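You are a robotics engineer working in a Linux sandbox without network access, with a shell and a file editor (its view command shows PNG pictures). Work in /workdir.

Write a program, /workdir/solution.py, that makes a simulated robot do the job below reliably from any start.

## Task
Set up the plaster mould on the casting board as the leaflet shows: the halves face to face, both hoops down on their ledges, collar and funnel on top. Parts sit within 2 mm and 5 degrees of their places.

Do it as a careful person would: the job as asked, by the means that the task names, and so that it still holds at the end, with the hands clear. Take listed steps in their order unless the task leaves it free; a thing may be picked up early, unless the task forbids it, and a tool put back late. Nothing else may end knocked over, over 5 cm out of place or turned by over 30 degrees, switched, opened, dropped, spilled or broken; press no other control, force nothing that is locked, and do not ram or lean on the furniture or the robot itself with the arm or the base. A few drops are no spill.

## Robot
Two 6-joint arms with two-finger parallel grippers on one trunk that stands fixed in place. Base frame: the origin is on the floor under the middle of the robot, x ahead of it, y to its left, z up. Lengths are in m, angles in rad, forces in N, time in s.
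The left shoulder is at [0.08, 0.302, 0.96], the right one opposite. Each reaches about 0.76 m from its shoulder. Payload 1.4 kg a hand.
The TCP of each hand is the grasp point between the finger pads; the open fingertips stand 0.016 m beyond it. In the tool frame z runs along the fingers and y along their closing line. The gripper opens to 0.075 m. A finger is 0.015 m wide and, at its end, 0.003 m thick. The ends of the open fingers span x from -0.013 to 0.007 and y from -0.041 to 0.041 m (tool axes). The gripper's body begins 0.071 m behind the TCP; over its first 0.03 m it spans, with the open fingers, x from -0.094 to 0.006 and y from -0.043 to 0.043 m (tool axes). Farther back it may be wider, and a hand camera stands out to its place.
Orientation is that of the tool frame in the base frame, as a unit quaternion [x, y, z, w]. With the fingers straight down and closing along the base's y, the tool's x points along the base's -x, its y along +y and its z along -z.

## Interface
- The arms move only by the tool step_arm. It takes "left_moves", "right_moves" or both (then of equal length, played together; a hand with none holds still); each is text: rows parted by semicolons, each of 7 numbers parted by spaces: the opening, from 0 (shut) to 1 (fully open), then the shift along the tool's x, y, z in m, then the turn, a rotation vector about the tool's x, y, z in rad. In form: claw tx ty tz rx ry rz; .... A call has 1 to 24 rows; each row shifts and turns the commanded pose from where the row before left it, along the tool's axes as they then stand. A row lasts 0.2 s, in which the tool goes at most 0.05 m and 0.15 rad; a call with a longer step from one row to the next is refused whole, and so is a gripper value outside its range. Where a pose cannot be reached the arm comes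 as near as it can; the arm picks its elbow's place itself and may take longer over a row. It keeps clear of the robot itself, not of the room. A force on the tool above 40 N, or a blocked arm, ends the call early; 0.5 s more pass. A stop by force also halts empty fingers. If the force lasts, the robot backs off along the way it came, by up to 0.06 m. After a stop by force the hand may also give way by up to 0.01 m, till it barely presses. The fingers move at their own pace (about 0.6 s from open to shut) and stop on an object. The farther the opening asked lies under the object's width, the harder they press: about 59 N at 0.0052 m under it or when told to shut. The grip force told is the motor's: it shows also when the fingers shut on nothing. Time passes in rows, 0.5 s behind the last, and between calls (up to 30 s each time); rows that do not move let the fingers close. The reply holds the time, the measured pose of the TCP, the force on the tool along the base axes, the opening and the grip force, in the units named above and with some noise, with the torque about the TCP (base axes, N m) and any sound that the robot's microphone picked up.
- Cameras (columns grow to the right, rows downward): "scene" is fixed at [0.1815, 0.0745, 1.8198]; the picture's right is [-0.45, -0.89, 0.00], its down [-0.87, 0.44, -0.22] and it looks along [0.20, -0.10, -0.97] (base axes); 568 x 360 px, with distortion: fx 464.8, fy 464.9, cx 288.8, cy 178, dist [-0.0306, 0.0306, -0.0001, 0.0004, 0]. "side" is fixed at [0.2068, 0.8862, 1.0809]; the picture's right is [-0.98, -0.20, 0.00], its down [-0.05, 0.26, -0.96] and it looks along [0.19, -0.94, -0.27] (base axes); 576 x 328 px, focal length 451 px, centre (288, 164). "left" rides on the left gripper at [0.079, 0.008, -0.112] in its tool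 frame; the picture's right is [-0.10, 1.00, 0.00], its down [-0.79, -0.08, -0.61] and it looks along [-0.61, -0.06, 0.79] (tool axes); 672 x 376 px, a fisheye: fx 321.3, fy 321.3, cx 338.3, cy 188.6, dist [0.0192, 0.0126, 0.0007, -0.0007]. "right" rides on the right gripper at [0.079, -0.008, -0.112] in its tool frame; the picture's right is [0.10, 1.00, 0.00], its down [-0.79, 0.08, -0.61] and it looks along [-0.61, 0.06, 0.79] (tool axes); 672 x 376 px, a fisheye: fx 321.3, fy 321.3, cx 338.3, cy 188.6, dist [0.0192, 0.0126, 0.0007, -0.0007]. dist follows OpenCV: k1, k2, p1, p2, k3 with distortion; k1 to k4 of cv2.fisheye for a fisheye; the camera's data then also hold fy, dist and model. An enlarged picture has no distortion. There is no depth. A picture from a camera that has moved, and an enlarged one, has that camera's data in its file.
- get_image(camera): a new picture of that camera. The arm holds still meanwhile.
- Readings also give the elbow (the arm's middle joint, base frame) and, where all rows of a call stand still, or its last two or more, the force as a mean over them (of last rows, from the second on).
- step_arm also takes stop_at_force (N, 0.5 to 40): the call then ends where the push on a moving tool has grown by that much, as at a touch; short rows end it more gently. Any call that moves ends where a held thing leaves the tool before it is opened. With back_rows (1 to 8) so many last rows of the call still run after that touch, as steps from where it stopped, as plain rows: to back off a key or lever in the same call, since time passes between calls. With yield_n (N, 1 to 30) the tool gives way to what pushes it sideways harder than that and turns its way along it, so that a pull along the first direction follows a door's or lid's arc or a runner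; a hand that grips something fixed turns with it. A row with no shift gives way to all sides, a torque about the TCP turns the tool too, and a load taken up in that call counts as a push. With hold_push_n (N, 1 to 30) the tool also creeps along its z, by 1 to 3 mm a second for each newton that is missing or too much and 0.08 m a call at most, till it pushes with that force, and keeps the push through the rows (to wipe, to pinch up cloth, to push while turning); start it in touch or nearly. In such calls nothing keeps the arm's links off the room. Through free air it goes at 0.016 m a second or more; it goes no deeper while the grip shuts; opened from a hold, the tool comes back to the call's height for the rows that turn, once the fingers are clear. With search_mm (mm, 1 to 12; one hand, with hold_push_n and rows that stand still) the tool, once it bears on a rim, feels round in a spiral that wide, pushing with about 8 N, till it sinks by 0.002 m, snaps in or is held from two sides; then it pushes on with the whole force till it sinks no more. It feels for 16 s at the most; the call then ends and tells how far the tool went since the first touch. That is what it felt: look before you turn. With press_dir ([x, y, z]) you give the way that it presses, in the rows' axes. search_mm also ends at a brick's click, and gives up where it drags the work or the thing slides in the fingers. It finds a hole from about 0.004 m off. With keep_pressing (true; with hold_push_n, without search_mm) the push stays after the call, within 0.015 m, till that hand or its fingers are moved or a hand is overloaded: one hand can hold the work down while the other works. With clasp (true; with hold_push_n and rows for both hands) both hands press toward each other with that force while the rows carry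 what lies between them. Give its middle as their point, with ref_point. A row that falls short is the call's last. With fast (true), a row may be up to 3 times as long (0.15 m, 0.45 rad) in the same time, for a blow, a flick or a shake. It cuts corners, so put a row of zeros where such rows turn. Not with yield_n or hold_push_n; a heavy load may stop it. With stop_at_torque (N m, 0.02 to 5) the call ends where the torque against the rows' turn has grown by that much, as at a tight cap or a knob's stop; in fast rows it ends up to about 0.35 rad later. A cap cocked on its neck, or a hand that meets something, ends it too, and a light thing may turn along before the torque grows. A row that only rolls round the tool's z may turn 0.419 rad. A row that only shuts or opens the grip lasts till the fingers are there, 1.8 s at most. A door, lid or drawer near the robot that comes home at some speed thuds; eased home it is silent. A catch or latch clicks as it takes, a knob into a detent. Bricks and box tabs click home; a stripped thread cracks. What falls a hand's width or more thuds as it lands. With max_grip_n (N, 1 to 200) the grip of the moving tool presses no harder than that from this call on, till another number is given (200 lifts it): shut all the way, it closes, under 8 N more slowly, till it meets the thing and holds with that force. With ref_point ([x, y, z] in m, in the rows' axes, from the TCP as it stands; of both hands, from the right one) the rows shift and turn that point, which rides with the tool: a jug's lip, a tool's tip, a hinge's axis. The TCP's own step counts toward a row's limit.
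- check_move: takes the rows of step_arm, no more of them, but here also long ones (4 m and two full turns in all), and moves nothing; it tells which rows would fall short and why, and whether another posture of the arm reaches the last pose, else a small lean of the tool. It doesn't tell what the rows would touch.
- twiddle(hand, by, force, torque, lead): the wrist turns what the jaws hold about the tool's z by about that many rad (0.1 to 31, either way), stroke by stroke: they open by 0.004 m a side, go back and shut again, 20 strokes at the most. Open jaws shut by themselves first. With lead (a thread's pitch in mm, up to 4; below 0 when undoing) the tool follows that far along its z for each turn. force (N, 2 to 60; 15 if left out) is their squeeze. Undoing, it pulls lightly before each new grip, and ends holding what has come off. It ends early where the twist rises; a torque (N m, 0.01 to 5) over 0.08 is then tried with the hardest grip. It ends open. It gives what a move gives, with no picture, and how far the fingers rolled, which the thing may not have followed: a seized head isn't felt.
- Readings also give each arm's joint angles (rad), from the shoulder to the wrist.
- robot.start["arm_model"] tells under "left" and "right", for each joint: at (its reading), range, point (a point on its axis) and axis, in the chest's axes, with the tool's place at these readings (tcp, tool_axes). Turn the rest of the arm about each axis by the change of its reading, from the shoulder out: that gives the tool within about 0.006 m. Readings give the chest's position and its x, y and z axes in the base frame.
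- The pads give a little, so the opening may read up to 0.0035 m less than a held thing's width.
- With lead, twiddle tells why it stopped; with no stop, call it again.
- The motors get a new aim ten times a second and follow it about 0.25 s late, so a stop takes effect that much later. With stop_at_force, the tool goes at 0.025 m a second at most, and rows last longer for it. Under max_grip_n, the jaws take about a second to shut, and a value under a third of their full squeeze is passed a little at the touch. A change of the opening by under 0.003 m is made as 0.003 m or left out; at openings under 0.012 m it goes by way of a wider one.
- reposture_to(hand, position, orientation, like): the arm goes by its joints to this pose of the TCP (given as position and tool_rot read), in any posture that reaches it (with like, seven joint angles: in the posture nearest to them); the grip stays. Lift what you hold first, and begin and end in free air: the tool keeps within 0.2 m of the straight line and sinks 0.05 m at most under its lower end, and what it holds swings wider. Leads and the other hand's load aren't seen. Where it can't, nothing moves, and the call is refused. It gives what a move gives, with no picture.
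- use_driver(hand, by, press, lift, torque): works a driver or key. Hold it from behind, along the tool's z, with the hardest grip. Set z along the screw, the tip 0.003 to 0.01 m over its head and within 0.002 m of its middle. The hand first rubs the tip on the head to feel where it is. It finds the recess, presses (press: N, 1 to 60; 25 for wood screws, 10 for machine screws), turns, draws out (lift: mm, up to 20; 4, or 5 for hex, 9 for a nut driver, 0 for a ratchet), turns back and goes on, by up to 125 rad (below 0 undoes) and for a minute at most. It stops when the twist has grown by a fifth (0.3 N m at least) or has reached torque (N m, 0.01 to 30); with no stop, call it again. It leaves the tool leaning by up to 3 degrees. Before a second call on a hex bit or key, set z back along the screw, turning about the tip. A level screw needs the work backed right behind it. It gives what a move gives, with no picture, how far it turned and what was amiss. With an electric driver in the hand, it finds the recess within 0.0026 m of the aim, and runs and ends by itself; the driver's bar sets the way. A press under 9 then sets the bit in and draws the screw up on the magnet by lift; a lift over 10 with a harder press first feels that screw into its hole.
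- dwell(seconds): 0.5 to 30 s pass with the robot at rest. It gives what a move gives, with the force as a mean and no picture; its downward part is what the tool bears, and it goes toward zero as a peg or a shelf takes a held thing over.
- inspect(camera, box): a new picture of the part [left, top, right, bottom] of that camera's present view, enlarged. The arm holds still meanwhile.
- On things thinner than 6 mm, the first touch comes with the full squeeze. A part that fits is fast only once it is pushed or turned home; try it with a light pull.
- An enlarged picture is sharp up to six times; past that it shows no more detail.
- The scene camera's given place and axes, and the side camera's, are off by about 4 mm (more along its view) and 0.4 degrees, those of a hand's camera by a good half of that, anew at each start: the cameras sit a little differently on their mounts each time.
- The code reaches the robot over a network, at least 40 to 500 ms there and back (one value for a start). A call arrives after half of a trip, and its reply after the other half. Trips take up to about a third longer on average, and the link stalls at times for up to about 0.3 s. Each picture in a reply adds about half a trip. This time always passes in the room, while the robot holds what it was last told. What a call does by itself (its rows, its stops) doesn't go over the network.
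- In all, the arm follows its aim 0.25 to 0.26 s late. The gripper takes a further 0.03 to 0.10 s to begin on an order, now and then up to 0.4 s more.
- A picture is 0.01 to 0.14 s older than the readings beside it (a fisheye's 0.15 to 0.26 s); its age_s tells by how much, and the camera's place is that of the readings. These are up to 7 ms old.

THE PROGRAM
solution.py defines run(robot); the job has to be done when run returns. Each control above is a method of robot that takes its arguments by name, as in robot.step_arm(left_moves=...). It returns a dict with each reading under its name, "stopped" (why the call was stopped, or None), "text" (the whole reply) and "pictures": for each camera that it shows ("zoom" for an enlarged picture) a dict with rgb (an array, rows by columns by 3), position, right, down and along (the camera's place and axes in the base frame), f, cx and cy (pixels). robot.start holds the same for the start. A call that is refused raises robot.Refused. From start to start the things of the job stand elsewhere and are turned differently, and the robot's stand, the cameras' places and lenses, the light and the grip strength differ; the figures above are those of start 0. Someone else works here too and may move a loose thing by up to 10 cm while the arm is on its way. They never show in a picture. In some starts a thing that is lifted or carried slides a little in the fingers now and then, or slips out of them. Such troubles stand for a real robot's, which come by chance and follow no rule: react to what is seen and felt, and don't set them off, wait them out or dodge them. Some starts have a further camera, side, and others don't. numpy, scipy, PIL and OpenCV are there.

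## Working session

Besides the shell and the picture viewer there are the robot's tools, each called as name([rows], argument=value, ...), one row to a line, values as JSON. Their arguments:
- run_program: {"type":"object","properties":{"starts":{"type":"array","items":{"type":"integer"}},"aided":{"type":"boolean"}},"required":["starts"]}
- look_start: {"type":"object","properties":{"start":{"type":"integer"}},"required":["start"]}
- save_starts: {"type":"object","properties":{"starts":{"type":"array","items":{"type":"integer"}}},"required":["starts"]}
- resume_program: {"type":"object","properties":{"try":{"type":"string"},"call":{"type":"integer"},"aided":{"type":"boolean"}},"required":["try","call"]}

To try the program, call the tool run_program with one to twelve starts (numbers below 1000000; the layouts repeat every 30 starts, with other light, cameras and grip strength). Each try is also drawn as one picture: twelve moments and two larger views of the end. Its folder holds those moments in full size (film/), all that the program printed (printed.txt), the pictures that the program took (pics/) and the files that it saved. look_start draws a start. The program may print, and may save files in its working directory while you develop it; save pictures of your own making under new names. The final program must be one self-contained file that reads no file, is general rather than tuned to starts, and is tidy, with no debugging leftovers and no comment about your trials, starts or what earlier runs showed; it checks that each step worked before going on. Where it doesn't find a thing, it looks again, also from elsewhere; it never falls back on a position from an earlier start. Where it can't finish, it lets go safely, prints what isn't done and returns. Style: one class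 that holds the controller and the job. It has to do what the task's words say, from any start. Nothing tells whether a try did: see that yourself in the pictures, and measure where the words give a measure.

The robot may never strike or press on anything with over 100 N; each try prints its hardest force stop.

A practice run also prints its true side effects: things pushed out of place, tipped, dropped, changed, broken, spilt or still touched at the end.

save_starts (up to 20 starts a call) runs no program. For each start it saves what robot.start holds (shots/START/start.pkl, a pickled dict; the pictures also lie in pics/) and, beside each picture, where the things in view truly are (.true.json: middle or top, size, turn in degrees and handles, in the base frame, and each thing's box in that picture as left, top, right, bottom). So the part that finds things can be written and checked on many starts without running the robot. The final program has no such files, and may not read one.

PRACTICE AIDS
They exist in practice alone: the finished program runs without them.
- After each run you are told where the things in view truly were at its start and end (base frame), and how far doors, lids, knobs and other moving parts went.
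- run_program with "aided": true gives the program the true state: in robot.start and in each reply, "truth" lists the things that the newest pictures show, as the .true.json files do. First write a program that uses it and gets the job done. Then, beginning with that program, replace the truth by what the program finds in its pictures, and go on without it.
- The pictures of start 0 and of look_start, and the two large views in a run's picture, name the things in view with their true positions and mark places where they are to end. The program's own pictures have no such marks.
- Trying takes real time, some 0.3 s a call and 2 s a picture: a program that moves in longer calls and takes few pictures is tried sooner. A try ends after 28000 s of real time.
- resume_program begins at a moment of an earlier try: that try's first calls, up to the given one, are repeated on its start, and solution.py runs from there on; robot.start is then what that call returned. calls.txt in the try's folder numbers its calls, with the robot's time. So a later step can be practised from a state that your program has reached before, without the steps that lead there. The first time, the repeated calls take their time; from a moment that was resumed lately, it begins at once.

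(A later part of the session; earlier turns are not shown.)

```bash
cd /workdir && cat src/h_sight.py
```

```text
    # ------------------------------------------------------------ the filter

    def put(self, thing, frame, spread):
        """Gives a part a pose and a fresh uncertainty, cut loose from the rest of the filter."""
        thing.pose = frame
        if thing.arm:
            thing.in_hand = inverse(self.tool(thing.arm)) @ frame
        self.covariance[thing.slot] = self.covariance[:, thing.slot] = 0
        self.covariance[thing.slot, thing.slot] = np.diag(spread ** 2)

    def loosen(self, things, spread):
        """Allows for these parts having moved as one."""
        motion = np.zeros((len(self.covariance), 6))
        for thing in things:
            arm = thing.in_hand[:3, 3] - PAD_DEPTH * UP if thing.arm else thing.pose[:3, 3] - things[0].pose[:3, 3]
            motion[thing.slot] = lever(arm) * spread
        self.covariance += motion @ motion.T

    def absorb(self, result):
        gain = self.covariance @ result.rates.T
        step = gain @ result.pull
        self.covariance -= gain @ result.firmness @ gain.T
        self.covariance = (self.covariance + self.covariance.T) / 2
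        for arm in self.arms:
            arm.model += step[arm.slot]
        for thing in self.things:
            if thing.arm:
                thing.in_hand = nudged(thing.in_hand, step[thing.slot])
                thing.pose = self.tool(thing.arm) @ thing.in_hand
            elif thing.pose is not None:
                thing.pose = nudged(thing.pose, step[thing.slot])

    def stack(self):
        return [self.board] + [thing for thing in self.things if thing.mounted]

    def lost(self):
        return [thing for thing in self.things if thing.pose is None and not thing.mounted and thing is not self.holder]

    def lose(self, thing):
        """Gives up a part's pose; what is mounted on the board keeps its place on it."""
        for rider in self.stack()[1:] if thing is self.board and thing.pose is not None else []:
            rider.on_board, rider.pose = inverse(thing.pose) @ rider.pose, None
        thing.pose, thing.mounted, thing.placed = None, False, False

    # ------------------------------------------------------------ measuring with the hands' cameras

    def picture(self, camera, region):
        return make_view(self.robot.inspect(camera=camera, box=[int(edge) for edge in region])["pictures"]["zoom"])

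    def eye(self, arm):
        return self.tool(arm) @ nudged(arm.mount, arm.model[MOUNT])

    def scenery(self):
        return [self.table] + [self.easel] * bool(self.easel)

    def match(self, view, arm, subjects):
        """Fits some parts, or else the fingers, in a hand camera's picture, with the filter's uncertainty as the prior."""
        tool, tool_rates = self.tool(arm), self.tool_rates(arm)
        view.pose = self.eye(arm)
        eye_rates = lever(view.pose[:3, 3] - tool[:3, 3]) @ tool_rates
        eye_rates[:, arm.slot][:, MOUNT] = in_parent(tool)
        bodies, rates, free = [Record(shape=hand_shape(arm.width, not subjects), pose=tool)], [eye_rates, tool_rates], [0]
        for thing in subjects + [t for t in self.things if t.pose is not None and not among(t, subjects)]:
            traced = len(bodies) <= len(subjects)
            if traced or thing.arm is arm:
                free.append(len(bodies))
                rates.append(lever(thing.pose[:3, 3] - tool[:3, 3]) @ tool_rates * (thing.arm is arm))
                rates[-1][:, thing.slot] = in_parent(tool) if thing.arm is arm else np.eye(6)
            bodies.append(Record(shape=thing.shape if traced else untraced(thing.shape), pose=thing.pose))
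        rates = np.concatenate(rates)
        prior = rates @ self.covariance @ rates.T + np.diag(np.r_[np.zeros(6), np.tile(PICTURE_NOISE, len(free))] ** 2)
        radius = min(3 * pixel_spread(view, bodies[:len(subjects) + 1], prior), 130)
        radii = (15, 9, 5, 3) if radius > 45 else (9, 5, 3)
        result = fit(view, bodies + self.scenery(), free, prior, radii, coarse=int(radius) * (radius > 9))
        result.rates = rates
        return result

    def measure(self, view, arm, subjects):
        """Feeds the filter with those of the parts that show where they should; notes on each how well it showed."""
        while subjects:
            result = self.match(view, arm, subjects)
            for thing, count, support in zip(subjects, result.counts[1:], result.supports[1:]):
                thing.count, thing.support = count, support * (count >= 15)
            shown = [thing for thing in subjects if thing.count >= 15]
            if not shown:
                return
            worst = min(shown, key=lambda thing: thing.support)
            if worst.support >= SEEN:
                return self.absorb(result)
            subjects = [thing for thing in shown if thing is not worst]

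    def likeliest(self, view, arm, thing, guesses, spread):
        """That guess at a part's pose which suits the picture best, and its merit."""
        before, covariance, merits = thing.pose, self.covariance.copy(), []
        for guess in guesses:
            self.put(thing, guess, spread)
            merits.append(self.match(view, arm, [thing]).merits[1])
        self.put(thing, before, spread)
        self.covariance = covariance
        return guesses[np.argmax(merits)], max(merits)

    def measure_load(self, view, arm):
        """Measures the held part, and seeks it more widely if it may have slid in the fingers."""
        thing, spread = arm.thing, in_pads(5 * MM, 4 * DEG) + in_air(0.7 * MM, DEG) + in_air(0.005, 0.25) * arm.grip.twist
        self.loosen([thing], in_pads(0.5 * MM, 0.4 * DEG) + in_air(0.002, 0.05) * arm.grip.twist)
        tracked = self.match(view, arm, [thing])
        if tracked.supports[1] < 0.75:
            pads = self.tool(arm) @ pose(PAD_DEPTH * UP)
            guesses = pads @ pose(axes=turn(1, np.array([0, -10, 10, -20, 20]) * DEG)) @ inverse(pads) @ thing.pose
            guess, merit = self.likeliest(view, arm, thing, guesses, spread)
            if merit > max(tracked.merits[1], 0) + 30:
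                self.put(thing, guess, spread)
        self.measure(view, arm, [thing])

    def measure_standing(self, view, arm):
        """Measures what stands in view; where none of it shows as expected, the arm is doubted first."""
        things = self.standing()
        for thing in things:
            self.loosen([thing], on_table(0.1 * MM, 0.08 * DEG))
        self.measure(view, arm, things)
        if sum(thing.count >= 30 for thing in things) > 1 and all(thing.support < SEEN for thing in things):
            passing = np.arange(arm.slot.start, arm.slot.stop)[PASSING]
            self.covariance[passing, passing] += (0.8 * DEG) ** 2
            self.measure(view, arm, things)

    def look(self, arm):
        """Takes a picture with a hand's camera and measures the hand, what it holds and what stands in view."""
        self.come_to_rest(arm)
        view = self.picture(arm.hand, HAND_VIEW)
        if arm.mount is None:
            arm.mount = inverse(forward(arm.hand, arm.read)) @ view.pose
        if arm.thing:
            self.measure_load(view, arm)
        elif self.covariance.diagonal()[arm.slot][MOUNT].max() > (0.5 * MM) ** 2:
            result = self.match(view, arm, [])
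            if result.supports[0] > 0.55:
                self.absorb(result)
        self.measure_standing(view, arm)
        view.pose = self.eye(arm)
        return view

    def sight(self, arm, subject):
        """Looks, and makes sure that a part, and whatever else is in view, is where it is thought to be."""
        view = self.look(arm)
        if arm.thing and arm.thing.support < SEEN and arm.thing.count >= 15:
            arm.thing.relayed = True
            raise RuntimeError(f"the {arm.thing.kind} doesn't show in the fingers as it should")
        gone = [t for t in self.standing() if t.count >= 60 and t.support < 0.25 and t.alarms < 2]
        if subject is self.board and all(t.support < SEEN for t in self.stack()) or subject is not self.board and subject.support < SEEN:
            gone = [subject]
        if gone:
            gone[0].alarms += 1
            self.lose(gone[0])
            self.search_by_hand(view, arm)
            raise RuntimeError(f"the {gone[0].kind} isn't where it was")

    # ------------------------------------------------------------ finding things

    def located(self):
        return [thing for thing in self.things if thing.pose is not None and thing is not self.holder]

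    def groups_of(self, thing):
        """For each way in which a part that is sought may rest, the bodies that go with it, in its frame on the table."""
        riders = [Record(shape=rider.shape, pose=rider.on_board, thing=rider) for rider in self.stack()[1:] if thing is self.board]
        rests = KIT[thing.kind].rests[:None if thing.kind in self.fallen else 1]
        return [[Record(shape=thing.shape, pose=rest, thing=thing)] + riders for rest in rests]

    def leeway(self, thing):
        """How far off the level a part may lie: one that has fallen may have landed partly on something else."""
        return np.array([0, 0, 3 * MM, 4 * DEG, 4 * DEG, 0]) * (thing.kind in self.fallen)

    def fit_group(self, view, group, frame, others):
        """Fits bodies that keep their places within one frame, which lies roughly as given on the table."""
        bodies = [Record(shape=body.shape, pose=frame @ body.pose) for body in group]
        spread = on_table(6 * MM, 8 * DEG) + self.leeway(group[0].thing)
        motion = np.concatenate([np.zeros((6, 6))] + [lever(b.pose[:3, 3] - frame[:3, 3]) * spread for b in bodies])
        noise = np.r_[0, 0, 0.006 * (view.pose[2, 3] - TABLE), np.zeros(3), np.tile(PICTURE_NOISE, len(group))]
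        results = [fit(view, bodies + others, list(range(len(bodies))), motion @ motion.T + np.diag(noise ** 2), (12, 7, 4, 3), coarse)
                   for coarse in (0, 28)]
        result = max(results, key=lambda r: r.supports[0])
        fitted = Record(**{**vars(view), "pose": result.eye})
        middle = carry(result.poses[0], group[0].shape.middle[None])[0]
        found = shifted(result.poses[0], on_level(view, [project(fitted, middle)[0]], middle[2])[0] - middle) @ inverse(group[0].pose)
        return Record(frame=found if tilt(found) > 5 * DEG else levelled(found, TABLE), group=group,
                      support=result.supports[0], count=result.counts[0], quality=result.supports[0] + 0.4 * result.creases[0],
                      whole=within(view, project(fitted, carry(result.poses[0], group[0].shape.corners))[0]).all())

    def adopt(self, group, frame, doubt):
        for body in group:
            self.put(body.thing, frame @ body.pose, on_table(0.4 * MM, 0.3 * DEG))
        thing = group[0].thing
        thing.rest = group[0].pose
        self.loosen([body.thing for body in group], on_table(doubt, 1.5 * DEG) + self.leeway(thing))
        self.note_holder(thing)

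    def note_holder(self, thing):
        """The holder looks like the table; it shows where it is by the funnel that stands in it."""
        if thing.kind == "funnel" and not thing.mounted and tilt(thing.pose) < 20 * DEG:
            self.holder.pose = levelled(thing.pose, TABLE)

    def search(self, view, in_the_way=(), doubt=3 * MM):
        """Looks all over a picture for the parts that are lost."""
        labels, in_the_way = paint_labels(view), list(in_the_way)
        for paints, needed in SEARCH_ORDER:
            while sought := {thing.kind: thing for thing in self.lost() if KIT[thing.kind].paint == paints[0]}:
                known = self.scenery()[1:] + self.located() + in_the_way
                hidden = silhouette(view, known, 2) | ~silhouette(view, [self.table])
                mask = np.isin(labels, [PAINTS.index(paint) for paint in paints]) & ~hidden
                evidence, guesses = np.where(hidden, 0.4, mask).astype(np.float32), []
                groups = [group for thing in sought.values() for group in self.groups_of(thing)]
                for patch in blobs(cv2.morphologyEx(mask.astype(np.uint8), cv2.MORPH_CLOSE, np.ones((5, 5))), 400)[:3]:
                    for group in groups:
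                        yaws = yaws_of(group[0].thing.kind, group[0].pose, 7.5 * DEG)
                        found = likely_poses(view, evidence, patch, group, group[0].shape.solids[0].paint, yaws)
                        guesses += [(score, frame, group) for score, frame in peaks(found)]
                guesses = sorted((guess for guess in guesses if guess[0] > 0.4), key=lambda guess: -guess[0])
                fits = [self.fit_group(view, group, frame, known + [self.table]) for _, frame, group in guesses[:max(10, 3 * len(groups))]]
                best = max((f for f in fits if f.support > needed and f.count > 30), key=lambda f: f.quality, default=None)
                if not best or len(in_the_way) > 6:
                    break
                if best.whole or len(self.lost()) == 1:
                    self.adopt(best.group, best.frame, doubt)
                else:
                    in_the_way += [Record(shape=body.shape, pose=best.frame @ body.pose) for body in best.group]

    def search_by_hand(self, view, arm):
        hand = Record(shape=hand_shape(arm.width, False), pose=self.tool(arm))
        self.search(view, [hand], 3 * MM + self.doubt(arm))

    def search_scene(self):
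        """Finds everything anew through the scene camera: an overview, then close-ups."""
        whole = self.robot.start["pictures"]["scene"]
        extent = np.array(whole["rgb"].shape[1::-1])
        overview = self.picture("scene", [0, 0, *extent])
        labels = paint_labels(overview)
        self.table, self.easel = find_table(overview, labels), find_easel(overview, labels)
        if self.table is None:
            raise RuntimeError("the table isn't in view")

        def patches(known, margin):
            found = strange_patches(overview, labels, self.table, self.scenery()[1:] + known, margin)
            found = [(np.linalg.norm(on_level(overview, p)[:, :2] - WORK_MIDDLE, axis=1).min(), p) for p in found]
            return [patch for distance, patch in sorted(found, key=lambda pair: pair[0]) if distance < 0.55]

        for thing in self.located():
            if not thing.arm and not thing.mounted:
                self.lose(thing)
        for patch in patches([], 4):
            if self.lost() and (~silhouette(overview, self.located(), 4)[patch[:, 1], patch[:, 0]]).sum() >= 45:
                corners = (np.array([patch.min(0), patch.max(0)]) - overview.centre) * whole["f"] / overview.f + [whole["cx"], whole["cy"]]
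                half = np.maximum(np.ptp(corners, axis=0) / 2 + 14, 31)
                self.search(self.picture("scene", np.clip([corners.mean(0) - half, corners.mean(0) + half], 0, extent).ravel()))
        self.clutter = [slab("unknown", on_level(overview, patch), 0, CLUTTER_HEIGHT) for patch in patches(self.standing(), 10)]

    def survey(self):
        """Finds the parts with the arms out of the way; what the scene camera misses is sought with the hands' cameras."""
        for arm in self.arms:
            self.park(arm)
        self.search_scene()
        self.surveyed = True
        for arm in self.arms:
            for lookout in LOOKOUTS:
                if self.lost() and not arm.thing:
                    self.travel(arm, lookout)
                    self.search_by_hand(self.look(arm), arm)
            self.park(arm)
        self.fallen |= {thing.kind for thing in self.lost() if thing is not self.board}

    def look_round(self, place):
        """Takes each free hand in turn, the nearer first, to where its camera has a place in full view."""
        lean, yaw = np.mgrid[0:41:10, 0:360:20].reshape(2, -1) * DEG
        axes = turn(2, yaw) @ turn(1, -lean) @ DOWNWARD
        tools = pose(place - VIEWING * axes[:, :, 2], axes)
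        room = clearance(carry(tools, hand_points(FULL_OPENING)), HAND.radii, self.surroundings() + [TRUNK, TABLE_LEVEL])
        for arm in sorted(self.arms, key=lambda arm: size(self.tool(arm)[:3, 3] - place)):
            costs = np.where(room > 20 * MM + 2 * self.doubt(arm), self.reach_costs(arm, tools, 0 * UP), np.inf)
            if not arm.thing and np.isfinite(costs.min()):
                self.park(self.other(arm))
                self.travel(arm, self.joints_for(arm, tools[costs.argmin()]))
                yield arm

    def shows_on_mould(self, arm, thing, seat, released):
        """Seeks a part at its seat or where it was let go, then caught askew above its seat."""
        self.put(thing, seat, in_air(MM, DEG))
        view = self.look(arm)
        caught = np.concatenate([shifted(seat, share * KIT[thing.kind].entry * UP) @ ASKEW for share in (0.5, 1.2)])
        for guesses, spread, needed in (([seat, released], in_air(1.2 * MM, 1.2 * DEG), SEEN), (caught, in_air(4 * MM, 5 * DEG), 0.7)):
            self.put(thing, self.likeliest(view, arm, thing, guesses, spread)[0], spread)
            self.measure(view, arm, [thing])
            if thing.count < 40 or thing.support >= needed and thing.pose[2, 3] > seat[2, 3] - 4 * MM:
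                return thing.count >= 40
        return False
```

```bash
cd /workdir && cat src/i_plan.py src/j_job.py
```

```text
    # ------------------------------------------------------------ planning

    def placed(self, kind):
        return [thing.pose for thing in self.things if thing.placed and thing.kind == kind]

    def seats(self, kind):
        """The free poses in which a part may sit on what is set up so far, drawn halfway to the board's middle."""
        if kind == "foot":
            support = self.board.pose
        elif kind in ("half", "funnel"):
            support, = self.placed("foot" if kind == "half" else "collar")
        else:
            first, second = self.placed("half")
            support = nudged(first, gap(first, second @ pose(axes=turn(2, np.pi))) / 2)
        support = shifted(support, (self.board.pose - support)[:3, 3] * [0.5, 0.5, 0])
        seats = support @ pose(axes=turn(2, ROUND if kind == "funnel" else (0, np.pi))) @ pose(KIT[kind].seat)
        return np.array([seat for seat in seats if all(size(gap(seat, taken)[:3]) > 20 * MM for taken in self.placed(kind))])

    def grip_costs(self, arm, thing):
        """What each grip on a part costs in itself; more where this arm has failed with one like it."""
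        grips = KIT[thing.kind].grips
        apart = [np.linalg.norm((grips.holding - holding)[:, :3] * [0.04, 0.04, 0.04, 1], axis=(1, 2))
                 for hand, holding in thing.failures if hand == arm.hand]
        return grips.cost + sum(2 * np.exp(-(distances / 0.025) ** 2) for distances in apart)

    def reach_costs(self, arm, tools, lift=HOVER * UP):
        """How awkward it is to hold the tool at these poses and above them; infinite where it can't be done."""
        low, high = self.joints_for(arm, tools), self.joints_for(arm, shifted(tools, lift))
        margin = np.minimum(self.margin(arm, low), self.margin(arm, high)) - min(2 * self.doubt(arm), 0.03)
        lean, stretch = np.arctan2(-tools[..., 2, 0], -tools[..., 2, 2]), 1 / np.maximum(np.sin(low[..., 2] - 0.24), 0.1) ** 2 - 1
        costs = (0.07 / np.maximum(margin, 0.03)) ** 2 + ((lean - 10 * DEG) / (30 * DEG)) ** 2 + 0.4 * stretch
        return np.where(margin > (0.0 if arm.thing else 0.03), costs, np.inf)

    def with_crowding(self, costs, arm, thing, tools, grips, lift=HOVER * UP, beside=(), most=400):
        """Adds to the lowest costs (a column a grip) that of the crowding round the hand on its way down to these poses."""
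        chosen = np.unravel_index(np.argsort(costs, axis=None)[:min(np.isfinite(costs).sum(), most)], costs.shape)
        out, grips, bodies = np.full(costs.shape, np.inf), some(grips, chosen[-1]), self.surroundings(thing) + [TRUNK]
        if len(chosen[0]):
            sweep = pose(np.linspace(0, np.broadcast_to(lift, (*costs.shape, 3))[chosen], 4, axis=1)) @ tools[chosen][:, None]
            opened, shut = (carry(sweep, hand_points(width)[:, None]) for width in (grips.opening, grips.width))
            near = [body for body in bodies if among(body, self.stack() + [self.holder])] + list(beside) + [TABLE_LEVEL]
            tight = np.minimum(*(clearance(points, HAND.radii, near, 5 * MM).min(1) for points in (opened, shut)))
            loose = clearance(opened, HAND.radii, [body for body in bodies if not among(body, near)], 25 * MM).min(1)
            crowding = (8 * MM / np.maximum(loose, 2 * MM)) ** 2 + (1.5 * MM / np.maximum(tight, MM)) ** 2
            slack = 1.5 * MM * bool(arm.thing)
            out[chosen] = np.where((tight > 1.5 * MM - slack) & (loose > 3 * MM - slack), costs[chosen] + crowding, np.inf)
        return out

    def hold_costs(self, arm, thing, tools, grips, extra, lift=HOVER * UP, **options):
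        return self.with_crowding(extra + self.reach_costs(arm, tools, lift), arm, thing, tools, grips, lift, **options)

    def seat_costs(self, arm, thing, grips, extra):
        """For each seat of a part and each grip, the cost of setting it there.

        A first half must leave room for the second, and had better not stand between the second and the camera.
        """
        kit, seats = KIT[thing.kind], self.seats(thing.kind)

        def costs_at(seats, arm, grips, extra, second, **options):
            lifts, hidden = seats[..., None, :3, :3] @ way_in(kit.rise, second), second * (grips.holding[:, 0, 0] < -0.3)
            extra = np.where(grips.twist > 0, np.inf, extra + 2 * hidden)
            return self.hold_costs(arm, thing, seats[..., None, :, :] @ grips.holding, grips, extra, lifts, **options)

        costs = costs_at(seats, arm, grips, extra, bool(self.placed(thing.kind)))
        for i, seat in enumerate(seats if thing.kind == "half" and len(seats) == 2 else ()):
            first = [Record(shape=thing.shape, pose=seat)]
            costs[i] += min(30, *(costs_at(seats[1 - i], a, kit.grips, kit.grips.cost, True, beside=first, most=100).min() for a in self.arms))
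        return costs

    def free_spots(self, thing, rest):
        """Poses on the table with room all round for a part that rests in this way; the funnel stands only in its holder."""
        if thing.kind == "funnel" and not tilt(rest):
            return [] if self.holder.pose is None else self.holder.pose @ pose(axes=turn(2, ROUND)) @ rest
        places = np.mgrid[0.2:0.6:0.025, -0.45:0.55:0.025, TABLE:TABLE + 1].reshape(3, -1).T
        on_top = clearance((places[:, None] + circle(0, 0, 0.06, -0.01, 8))[..., None, :], 0, [self.table]).max(1) < 0
        spots = pose(places[on_top, None], turn(2, yaws_of(thing.kind, rest, 15 * DEG))).reshape(-1, 4, 4) @ rest
        outline = thing.shape.points[carry(rest, thing.shape.points)[:, 2] < 22 * MM][::12]
        return spots[clearance(carry(spots, outline), 0, self.surroundings(thing)) > 22 * MM]

    def takes(self, thing):
        """For each arm, the grips on a part and what it costs to take it with each."""
        grips = KIT[thing.kind].grips
        return [(arm, grips, self.hold_costs(arm, thing, thing.pose @ grips.taking, grips, self.grip_costs(arm, thing))) for arm in self.arms]

    def best_spots(self, thing, spots, stages):
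        """Plans for a few of these spots at which some way of each stage (arm, grips, tool poses, costs) can be done."""
        def rough(arm, held, frames, costs):
            usable = np.argsort(costs)[:min(np.isfinite(costs).sum(), 1000)]
            hand = carry(spots[0] @ frames[usable], hand_points(held.opening[usable]))
            usable = usable[(hand[..., 2] - HAND.radii).min(-1) > TABLE]
            usable = usable[::len(usable) // 40 + 1]
            return (self.reach_costs(arm, spots[:, None] @ frames[usable]) + costs[usable]).min(1, initial=np.inf)

        def exact(spot, ways):
            options = [(arm, held, self.hold_costs(arm, thing, spot @ frames, held, costs, most=100)) for arm, held, frames, costs in ways]
            arm, held, costs = min(options, key=lambda option: option[2].min())
            return Record(arm=arm, thing=thing, grip=some(held, costs.argmin()), cost=costs.min(), spot=spot)

        way = 4 * np.linalg.norm(spots[:, :3, 3] - thing.pose[:3, 3], axis=1) + 3 * (1 - spots[:, 2, 2])
        totals = way + sum(np.min([rough(*option) for option in ways], axis=0) for ways in stages)
        plans = []
        for i in np.argsort(totals)[:min(np.isfinite(totals).sum(), 300):3]:
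            legs = [exact(spots[i], ways) for ways in stages]
            legs[0].cost = RELAY_COST + way[i] + sum(leg.cost for leg in legs)
            plans += legs[:int(np.isfinite(legs[0].cost))]
            if len(plans) == 5:
                break
        return plans

    def plan_relay(self, thing, takes, onward=True):
        """A place on the table to leave a part, upright or as it last lay, if so wanted such that it can go on to its seat.

        takes lists the ways to get it there: an arm, grips and what each grip has cost so far.
        """
        grips, plans = KIT[thing.kind].grips, []
        stages = [[(arm, held, held.holding, costs) for arm, held, costs in takes]]
        if onward:
            stages.append([(arm, grips, grips.taking, self.seat_costs(arm, thing, grips, self.grip_costs(arm, thing)).min(0))
                           for arm in self.arms])
        for rest in KIT[thing.kind].rests[:1] + [thing.rest] * bool(tilt(thing.rest)):
            spots = self.free_spots(thing, rest)
            plans += self.best_spots(thing, spots, stages) if len(spots) else []
        return min(plans, key=lambda plan: plan.cost, default=None)

    def with_halves(self):
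        """The job as it will stand with both halves on the foot."""
        later = copy(self)
        later.things = self.things + [Record(kind="half", shape=SHAPES["half"], pose=seat, arm=None, mounted=True, placed=True)
                                      for seat in self.seats("half")]
        return later

    def plan_clearing(self):
        """While the halves aren't on yet, a way to move a flat part to which they would bar the way."""
        if self.placed("foot") and not self.placed("half"):
            for thing in (thing for thing in self.standing() if thing.kind in AFTER_HALVES):
                now, later = (min(costs.min() for _, _, costs in job.takes(thing)) for job in (self, self.with_halves()))
                if later > now + RELAY_COST and (plan := self.with_halves().plan_relay(thing, self.takes(thing))):
                    return plan
        return None

    def plan_pick(self, kind):
        """Which part of a kind to take, with which arm and how: straight to its seat if possible, else by way of the table."""
        grips, plans = KIT[kind].grips, []
        things = [t for t in self.things if t.kind == kind and not t.placed and t.pose is not None]
        things = [t for t in things if t.mounted] or things
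        for thing, arm in product(things, self.arms):
            tools = thing.pose @ grips.taking
            costs = self.seat_costs(arm, thing, grips, self.grip_costs(arm, thing) + self.reach_costs(arm, tools)).min(0)
            costs = self.with_crowding(costs, arm, thing, tools, grips)
            plans.append(Record(arm=arm, thing=thing, grip=some(grips, costs.argmin()), cost=costs.min(), spot=None))
        for thing in things if min(plan.cost for plan in plans) > 1.5 * RELAY_COST else ():
            plans += filter(None, [self.plan_relay(thing, self.takes(thing))])
        best = min(plans, key=lambda plan: plan.cost)
        if not np.isfinite(best.cost):
            raise RuntimeError(f"no arm can bring the {kind} to its seat")
        return best

    # ------------------------------------------------------------ the job

    def approach(self, arm, target, subject):
        """Goes to a pose that depends on what is seen, by way of a look from higher up while the arm is little known."""
        centres, radii = self.spheres(arm)
        for _ in range(3):
            goal = hover = self.joints_for(arm, target())
            needed, bodies = min(2.5 * self.doubt(arm), 60 * MM), self.obstacles(arm)
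            for height in (0.03, 0.06, 0.09, 0.12):
                if needed < 8 * MM or clearance(carry(self.tool(arm, hover), centres), radii, bodies, 0.1) > needed:
                    break
                hover = displaced(arm.hand, goal, height * UP)
            if self.margin(arm, goal) < 0:
                raise RuntimeError(f"the {arm.hand} arm can't reach the {subject.kind}")
            self.travel(arm, hover)
            self.sight(arm, subject)
            if hover is goal:
                break

    def lower(self, arm, above, start, end, free=True):
        """Goes down in short steps, each aimed anew; False if something holds the tool up."""
        for height in np.linspace(start, end, int((start - end) / (7 * MM)) + 2)[1:]:
            self.glide(arm, above(height), 3.5 * MM, free)
            if not free and self.offset(arm, above(height))[2] < -6 * MM:
                return False
        return True

    def pick(self, arm, thing, grip):
        self.park(self.other(arm))
        arm.opening, arm.target, arm.grip = grip.opening, thing, grip
        lift = max(KIT[thing.kind].rise * thing.mounted, 32 * MM + KIT[thing.kind].rest)

        def above(height):
            return shifted(thing.pose @ grip.taking, height * UP)

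        self.approach(arm, lambda: above(HOVER), thing)
        self.settle(arm, above(HOVER), 5 * MM, 1)
        self.glide(arm, above(24 * MM))
        self.sight(arm, thing)
        self.settle(arm, above(24 * MM), 2.5 * MM, 2)
        self.lower(arm, above, 24 * MM, MM / 2)
        self.sight(arm, thing)
        self.settle(arm, above(MM / 2), 1.2 * MM, free=False)
        if self.miss(arm, above(0)) > 4 * MM:
            raise RuntimeError(f"the fingers didn't get down round the {thing.kind}")
        self.work_jaws(arm, 0.0)
        if not self.holds(arm):
            self.lose(thing)
            raise RuntimeError(f"the fingers didn't close on the {thing.kind}")
        self.note_holder(thing)
        thing.arm, thing.mounted, arm.thing = arm, False, thing
        in_hand = between_pads(inverse(self.tool(arm)) @ thing.pose, grip.holding)
        self.put(thing, self.tool(arm) @ in_hand, in_pads(MM, DEG) + in_air(0.5 * MM, 0.8 * DEG) + in_air(0.005, 0.25) * grip.twist)
        self.rise(arm, lift, 6 * MM)
        self.look(arm)

    def let_go(self, arm, rise):
        """Opens the fingers and draws the hand up, clear of the part."""
        thing = arm.thing
        thing.arm = arm.thing = None
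        self.put(thing, thing.pose, in_air(1.5 * MM, 1.5 * DEG))
        self.work_jaws(arm, arm.grip.opening)
        self.rise(arm, rise)

    def set_down(self, arm, spot):
        thing, ready = arm.thing, 4 * MM + 2 * KIT[arm.thing.kind].rest

        def above(height):
            return shifted(spot, height * UP) @ inverse(thing.in_hand)

        self.travel(arm, self.joints_for(arm, above(30 * MM)))
        self.look(arm)
        self.lower(arm, above, 30 * MM, ready)
        self.settle(arm, above(ready), 1.5 * MM)
        if not self.lower(arm, above, ready, -2.5 * MM, free=False) and self.offset(arm, above(0))[2] < -5 * MM:
            raise RuntimeError(f"the {thing.kind} couldn't be set down")
        self.let_go(arm, HOVER)
        thing.relayed, thing.rest = False, thing.rest if tilt(spot) > DEG else np.eye(4)
        self.put(thing, shifted(spot, (thing.pose - spot)[:3, 3] * [1, 1, 0]), on_table(2 * MM, 3 * DEG) + self.leeway(thing) / 3)
        self.sight(arm, thing)

    def check_seat(self, thing, arms=()):
        """Looks whether a part on the stack has gone home: from where these arms are, then from elsewhere till it shows."""
        def nearest_seat():
            return min(self.seats(thing.kind), key=lambda seat: size(gap(seat, thing.pose) * MISS_WEIGHTS))

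        seat, released = nearest_seat(), thing.pose
        self.loosen(self.stack(), on_table(0.7 * MM, 0.5 * DEG))
        viewers = chain(arms, self.look_round(carry(seat, thing.shape.middle[None])[0]))
        if not any(self.shows_on_mould(arm, thing, seat, released) for arm in viewers):
            self.lose(thing)
            raise RuntimeError(f"the {thing.kind} doesn't show on the mould")
        seat = nearest_seat()
        off = gap(np.eye(4), inverse(seat) @ thing.pose)
        if size(off[:2]) > min(1.4 + 0.3 * thing.alarms, 2) * MM or abs(off[2]) > 1.8 * MM or size(off[3:5]) > 3 * DEG:
            thing.alarms += 1
            raise RuntimeError(f"the {thing.kind} didn't go home")
        self.put(thing, levelled(thing.pose, seat[2, 3]), on_table(0.3 * MM, 0.3 * DEG))
        thing.placed = True

    def seek_on_mould(self, thing):
        """A part that isn't on the table may lie on the stack."""
        for seat in self.seats(thing.kind)[:1 + (thing.kind == "half")]:
            thing.pose, thing.mounted = seat, True
            if self.attempt(self.check_seat, thing) or thing.pose is not None:
                return
        raise RuntimeError(f"the {thing.kind} can't be found")

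    def place(self, arm, index):
        """Lines the held part up over a seat, lowers it home and lets go; a second half comes in from the side."""
        thing, kit = arm.thing, KIT[arm.thing.kind]
        second, ready = bool(self.placed(thing.kind)), kit.entry + 4 * MM

        def above(height):
            return self.seats(thing.kind)[index] @ pose(way_in(height, second)) @ inverse(thing.in_hand)

        def line_up(height, within, looks):
            for _ in range(looks):
                self.sight(arm, self.board)
                if not within < self.miss(arm, above(height)) < 5 * MM + height / 2:
                    break
                self.settle(arm, above(height), 0.7 * within)

        self.approach(arm, lambda: above(kit.rise), self.board)
        self.settle(arm, above(kit.rise), 2 * MM, 2)
        self.lower(arm, above, kit.rise, ready)
        line_up(ready, MM, 3)
        if self.miss(arm, above(ready)) > 4 * MM:
            raise RuntimeError(f"the {thing.kind} couldn't be lined up")
        down = self.lower(arm, above, ready, 1.5 * MM, False)
        self.loosen(self.stack(), on_table(0.7 * MM, 0.5 * DEG))
        if down:
            line_up(1.5 * MM, 0.8 * MM, 2)
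        off = self.offset(arm, above(0))
        if size(off[:2]) > 2.5 * MM or off[2] < -4.5 * MM or size(off[3:5]) > 4 * DEG:
            raise RuntimeError(f"the {thing.kind} caught on its way down")
        thing.mounted = True
        self.let_go(arm, max(kit.rise, 35 * MM))
        self.check_seat(thing, [arm])

    def deliver(self, arm, due):
        """Takes the held part to its seat, or else to a place on the table from which it can be taken anew."""
        thing, due = arm.thing, self.board.pose is not None and due
        grip = some(Record(**{**vars(arm.grip), "holding": inverse(thing.in_hand)}), None)
        failed = sum(holding is arm.grip.holding for _, holding in thing.failures)
        if thing.kind == due and not thing.relayed and failed < 3:
            costs = self.seat_costs(arm, thing, grip, 0.0)[:, 0]
            if np.isfinite(costs.min()):
                return self.place(arm, int(costs.argmin()))
        takes, plan = [(arm, grip, np.zeros(1))], None
        if thing.kind == due:
            plan = self.plan_relay(thing, takes)
        elif thing.kind in AFTER_HALVES and due == "half":
            plan = self.with_halves().plan_relay(thing, takes)
        plan = plan or self.plan_relay(thing, takes, onward=False)
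        if not plan:
            raise RuntimeError(f"there is no room to set the {thing.kind} down")
        self.set_down(arm, plan.spot)

    def undone(self):
        return [kind for i, kind in enumerate(STEPS) if len(self.placed(kind)) <= STEPS[:i].count(kind)]

    def advance(self):
        """Does the next thing that is due."""
        if not self.surveyed or self.lost():
            self.survey()
        due = self.undone()[0]
        for arm in self.arms:
            if arm.thing:
                return self.deliver(arm, due)
        if self.board.pose is None:
            raise RuntimeError("the board can't be found")
        wanted = [thing for thing in self.things if thing.kind == due and not thing.placed]
        if all(thing.pose is None for thing in wanted):
            return self.seek_on_mould(wanted[0])
        plan = self.plan_clearing() or self.plan_pick(due)
        plan.thing.relayed = plan.spot is not None
        self.pick(plan.arm, plan.thing, plan.grip)

    def draw_back(self):
        """Frees each hand from wherever a step broke off."""
        for arm in self.arms:
            thing = arm.thing
            if thing and not self.holds(arm):
                thing.arm = arm.thing = None
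                self.fallen.add(thing.kind)
                self.lose(thing)
            if arm.target and not arm.parked:
                arm.target.failures.append((arm.hand, arm.grip.holding))
                if not arm.thing:
                    self.work_jaws(arm, arm.grip.opening)
                self.rise(arm, np.clip(TABLE + 0.2 - self.tool(arm)[2, 3], 5 * MM, 60 * MM))

    def attempt(self, step, *arguments):
        try:
            step(*arguments)
        except RuntimeError as trouble:
            print(f"Trouble: {trouble}.")
            return False
        return True

    def run(self):
        setbacks = 0
        for _ in range(MOST_MOVES):
            if not self.undone() or setbacks > MOST_SETBACKS:
                break
            if not self.attempt(self.advance):
                setbacks += 1 + 2 * bool(self.lost())
                self.attempt(self.draw_back)
        for arm in self.arms:
            if arm.thing and not self.attempt(self.deliver, arm, None):
                self.attempt(self.draw_back)
            self.attempt(self.park, arm)
        print("Not set up: " + ", ".join(self.undone()) + "." if self.undone() else "The mould is set up.")


def run(robot):
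    MouldJob(robot).run()
```

```bash
cd /workdir && cat src/z_debug.py; cat ed.py lg.sh sm.sh exp/drop.py
```

```text
import pickle, time, traceback
np.set_printoptions(suppress=True, linewidth=200, precision=2)
UN = np.array([MM] * 3 + [DEG] * 3)
SAVE = True
LOG = open('log.txt', 'w')


class Debug(MouldJob):
    shots = 0
    lags = []
    drawn = []

    def say(self, *a):
        print(f"[{self.reply['t']:6.1f}]", *a, flush=True, file=LOG)

    def come_to_rest(self, arm):
        t, T = self.reply['t'], self.tool(arm)
        super().come_to_rest(arm)
        if size(gap(T, self.tool(arm))[:3]) > 0.5 * MM:
            self.say("  CREPT", gap(T, self.tool(arm)) / UN, "j3 %.2f" % arm.read[2])

    def picture(self, camera, region):
        self.drawn = []
        self.shots += 1
        v = super().picture(camera, region)
        self.state = SAVE and camera != "scene" and pickle.dumps(dict(arm=camera, arms=self.arms, things=self.things, covariance=self.covariance, table=self.table, easel=self.easel, clutter=self.clutter))
        return v

    def play(self, arm, aims):
        try:
            super().play(arm, aims)
        finally:
            for l in self.reply["text"].split("\n"):
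                if not l.startswith(("t:", "left_", "right_", "chest", "left joints allow", "right joints allow", "stops so far")) and l.strip():
                    self.say("   >>", l[:200])

    def drive(self, arm, path, free=True):
        before, dr, start = arm.read.copy(), arm.drag.copy(), self.joints(arm)
        super().drive(arm, path, free)
        self.lags.append(dict(hand=arm.hand, before=before, start=start, path=np.array(path), aim=arm.aim.copy(), read=arm.read.copy(), drag=dr,
                              free=free, held=arm.thing and arm.thing.kind, now=self.joints(arm), t=self.reply['t']))

    def settle(self, arm, goal, *a, **k):
        n, m = len(self.lags), self.miss(arm, goal)
        super().settle(arm, goal, *a, **k)
        self.say(f"  settle {m/MM:.1f} -> {self.miss(arm, goal)/MM:.1f} in {len(self.lags)-n}", self.offset(arm, goal) / UN)

    def lower(self, arm, above, start, end, free=True):
        n, glide, log = len(self.lags), self.glide, []

        def spy(arm, goal, *a):
            glide(arm, goal, *a)
            log.append("(%.1f %.1f %.1f)" % tuple(self.offset(arm, goal)[:3] / MM))
        self.glide = spy
        try:
            r = super().lower(arm, above, start, end, free)
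        finally:
            del self.glide
            self.say(f"  lower {start/MM:.0f}->{end/MM:.0f}", " ".join(log), (self.offset(arm, above(end)) / UN)[3:], "j3 %.2f" % arm.read[2])
        return r

    def match(self, view, arm, subjects):
        r = super().match(view, arm, subjects)
        r.held = bool(subjects) and subjects[0].arm is not None
        return r

    def absorb(self, r):
        self.drawn.append(r.edges)
        super().absorb(r)

    def dump(self, v, arm, tag=""):
        im = np.ascontiguousarray(v.rgb[:, :, ::-1].astype(np.uint8))
        for e in self.drawn:
            for u, ok, o in zip(e.pixels, e.found, e.outline):
                cv2.circle(im, tuple(np.round(u * 8).astype(int)), 9, ((0, 200, 0) if o else (255, 120, 0)) if ok else ((0, 0, 255) if o else (255, 0, 255)), -1, cv2.LINE_AA, 3)
        cv2.imwrite(f"o{self.shots:03d}{tag}.jpg", im)

    def look(self, arm):
        t0, c0 = self.tool(arm), time.time()
        h0 = arm.thing and arm.thing.in_hand
        v = self.last_view = super().look(arm)
        self.say(f"  look#{self.shots} {time.time()-c0:.1f}s tool", gap(t0, self.tool(arm)) / UN, f"doubt {self.doubt(arm)/MM:.1f}",
                 " ".join(f"{t.kind}{'*' * bool(t.arm)}:{t.count}/{t.support:.2f}" for t in self.things if t.pose is not None and t.count >= 15),
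                 *(["slid", gap(h0, arm.thing.in_hand) / UN] if arm.thing else []))
        self.dump(v, arm)
        if SAVE:
            import zlib
            open(f"s{self.shots:03d}.pkz", "wb").write(zlib.compress(self.state, 1))
        return v

    def likeliest(self, view, arm, thing, guesses, spread):
        g, m = super().likeliest(view, arm, thing, guesses, spread)
        self.say(f"  likeliest {thing.kind} merit {m} guess", [i for i, x in enumerate(guesses) if np.array_equal(x, g)])
        return g, m

    def survey(self):
        super().survey()
        self.say("SURVEY", self.shots, "easel", self.easel and (self.easel.pose[:2, 3].round(3), round(heading(self.easel.pose) / DEG)), "clutter", [c.shape.middle[:2].round(2).tolist() for c in self.clutter])
        self.say("   ", "; ".join(f"{t.kind} " + ("LOST" if t.pose is None else f"{t.pose[0,3]:.3f} {t.pose[1,3]:.3f} {heading(t.pose)/DEG:.0f}") for t in self.things))

    def adopt(self, group, frame, doubt):
        if self.surveyed:
            self.say("  adopt", group[0].thing.kind, frame[:2, 3].round(3).tolist(), round(heading(frame) / DEG), "tilt", round(tilt(frame) / DEG), "rest", group[0].pose[2, :3].round(1))
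        super().adopt(group, frame, doubt)

    def plan_pick(self, kind):
        t = time.time()
        p = super().plan_pick(kind)
        T = p.thing.pose @ p.grip.taking
        self.say(f"PLAN {p.thing.kind} {p.arm.hand} cost {p.cost:.1f} lean {np.arcsin(-T[2,0])/DEG:.0f} width {p.grip.width/MM:.0f} grip", p.grip.taking[:3, 3] / MM, "spot", None if p.spot is None else (p.spot[:2, 3], round(heading(p.spot) / DEG)), f"{time.time()-t:.1f}s")
        return p

    def plan_clearing(self):
        p = super().plan_clearing()
        if p:
            self.say('PLAN CLEAR', p.thing.kind, p.arm.hand, p.cost, p.spot[:2, 3])
        return p

    def pick(self, arm, thing, grip):
        super().pick(arm, thing, grip)
        self.say(f" picked width {arm.width/MM:.1f} force {self.reply[arm.hand + '_grip_force']} in-hand off", gap(inverse(grip.holding), thing.in_hand) / UN)

    def place(self, arm, index):
        self.say(" PLACE", arm.thing.kind, index)
        super().place(arm, index)

    def set_down(self, arm, spot):
        self.say(" SET DOWN", arm.thing.kind, spot[:2, 3].round(3).tolist(), round(heading(spot) / DEG))
        super().set_down(arm, spot)

    def check_seat(self, thing, arms=()):
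        seat = min(self.seats(thing.kind), key=lambda seat: size(gap(seat, thing.pose) * MISS_WEIGHTS))
        self.say("  released at", gap(np.eye(4), inverse(seat) @ thing.pose) / UN)
        try:
            super().check_seat(thing, arms)
        finally:
            if thing.pose is not None:
                self.say(f"  seat check {thing.count}/{thing.support:.2f}", gap(np.eye(4), inverse(seat) @ thing.pose) / UN)
                self.dump(self.last_view, None, "i")
        self.say(" SEATED", thing.kind)

    def attempt(self, step, *arguments):
        def spy(*a):
            try:
                step(*a)
            except RuntimeError as e:
                self.say("TROUBLE", e)
                raise
        ok = super().attempt(spy, *arguments)
        if not ok:
            self.say("  ^^^ widths", [a.width for a in self.arms], "tool", [self.tool(a)[:3, 3].round(3).tolist() for a in self.arms])
        return ok


def run(robot):
    job = Debug(robot)
    try:
        job.run()
    except Exception:
        print(traceback.format_exc())
    for arm in job.arms:
        job.say(arm.hand, "offsets", arm.model[OFFSETS] / DEG, "base", arm.model[BASE] / UN, "mount", arm.model[MOUNT] / UN, "drag", arm.drag)
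    pickle.dump(job.lags, open("lags.pkl", "wb"))
def sub(p,*pairs):
    p='/workdir/src/'+p if '/' not in p else p
    s=open(p).read()
    for a,b in pairs:
        assert a in s,(p,a)
        s=s.replace(a,b)
    open(p,'w').write(s)
def between(p,a,b,new):
    p='/workdir/src/'+p if '/' not in p else p
    s=open(p).read();i=s.index(a);j=s.index(b,i) if b else len(s)
    open(p,'w').write(s[:i]+new+s[j:])
#!/bin/bash
# lg.sh run pattern nth before after
f=runs/$1/log.txt; n=$(grep -n -E "$2" $f | sed -n "${3:-1}p" | cut -d: -f1); a=$((n-${4:-10})); [ $a -lt 1 ] && a=1
sed -n "$a,$((n+${5:-3}))p" $f | sed -E 's/ +/ /g; s/\[ /[/g; s/ \]/]/g' | cut -c1-${W:-210}
#!/bin/bash
# summary of troubles for runs matching a prefix
for r in runs/$1*; do [ -f $r/log.txt ] && { s=$(grep -h "TROUBLE" $r/log.txt | sed 's/.*TROUBLE //' | cut -c1-60 | sort | uniq -c | sed 's/^ *//' | tr '\n' ';'); echo "$r $(tail -1 $r/printed.txt) $s"; }; done


class Clumsy(Debug):
    dropped = ()

    def pick(self, arm, thing, grip):
        super().pick(arm, thing, grip)
        if thing.kind in ("half", "funnel") and thing.kind not in self.dropped:
            self.dropped += (thing.kind,)
            rng = np.random.default_rng(int(self.robot.start["pictures"]["scene"]["rgb"].sum()))
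            kind, thing.kind = thing.kind, "half"
            spots = self.free_spots(thing, np.eye(4))
            thing.kind = kind
            room = clearance(spots[:, None, :3, 3] + 0.01 * UP, 0, self.surroundings(), 0.2)
            inner = clearance((spots[:, None, :3, 3] + circle(0, 0, 0.1, -0.01, 8))[..., None, :], 0, [self.table]).max(1) < 0
            spots = spots[(room > 0.085) & inner & (spots[:, 0, 3] < 0.5)]
            spots = spots[np.argsort(np.linalg.norm(spots[:, :3, 3] - thing.pose[:3, 3], axis=1))[:200]]
            for _ in range(3000):
                goal = spots[rng.integers(len(spots))] @ pose(0.06 * UP, turn(1, rng.choice([-1, 1]) * 0.7)) @ pose(-0.04 * UP) @ inverse(thing.in_hand)
                if self.reach_costs(arm, goal) < 5 and clearance(carry(goal, hand_points(0.075))[None], HAND.radii, self.surroundings() + [TABLE_LEVEL, TRUNK])[0] > 0.015:
                    break
            else:
                return print("no drop")
            self.travel(arm, self.joints_for(arm, goal))
            arm.thing = None
            self.work_jaws(arm, FULL_OPENING)
            self.rise(arm, 0.06)
            self.work_jaws(arm, 0.0)
            arm.thing = thing
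            raise RuntimeError("deliberate drop")


def run(robot):
    job = Clumsy(robot)
    try:
        job.run()
    except Exception:
        print(traceback.format_exc())
```

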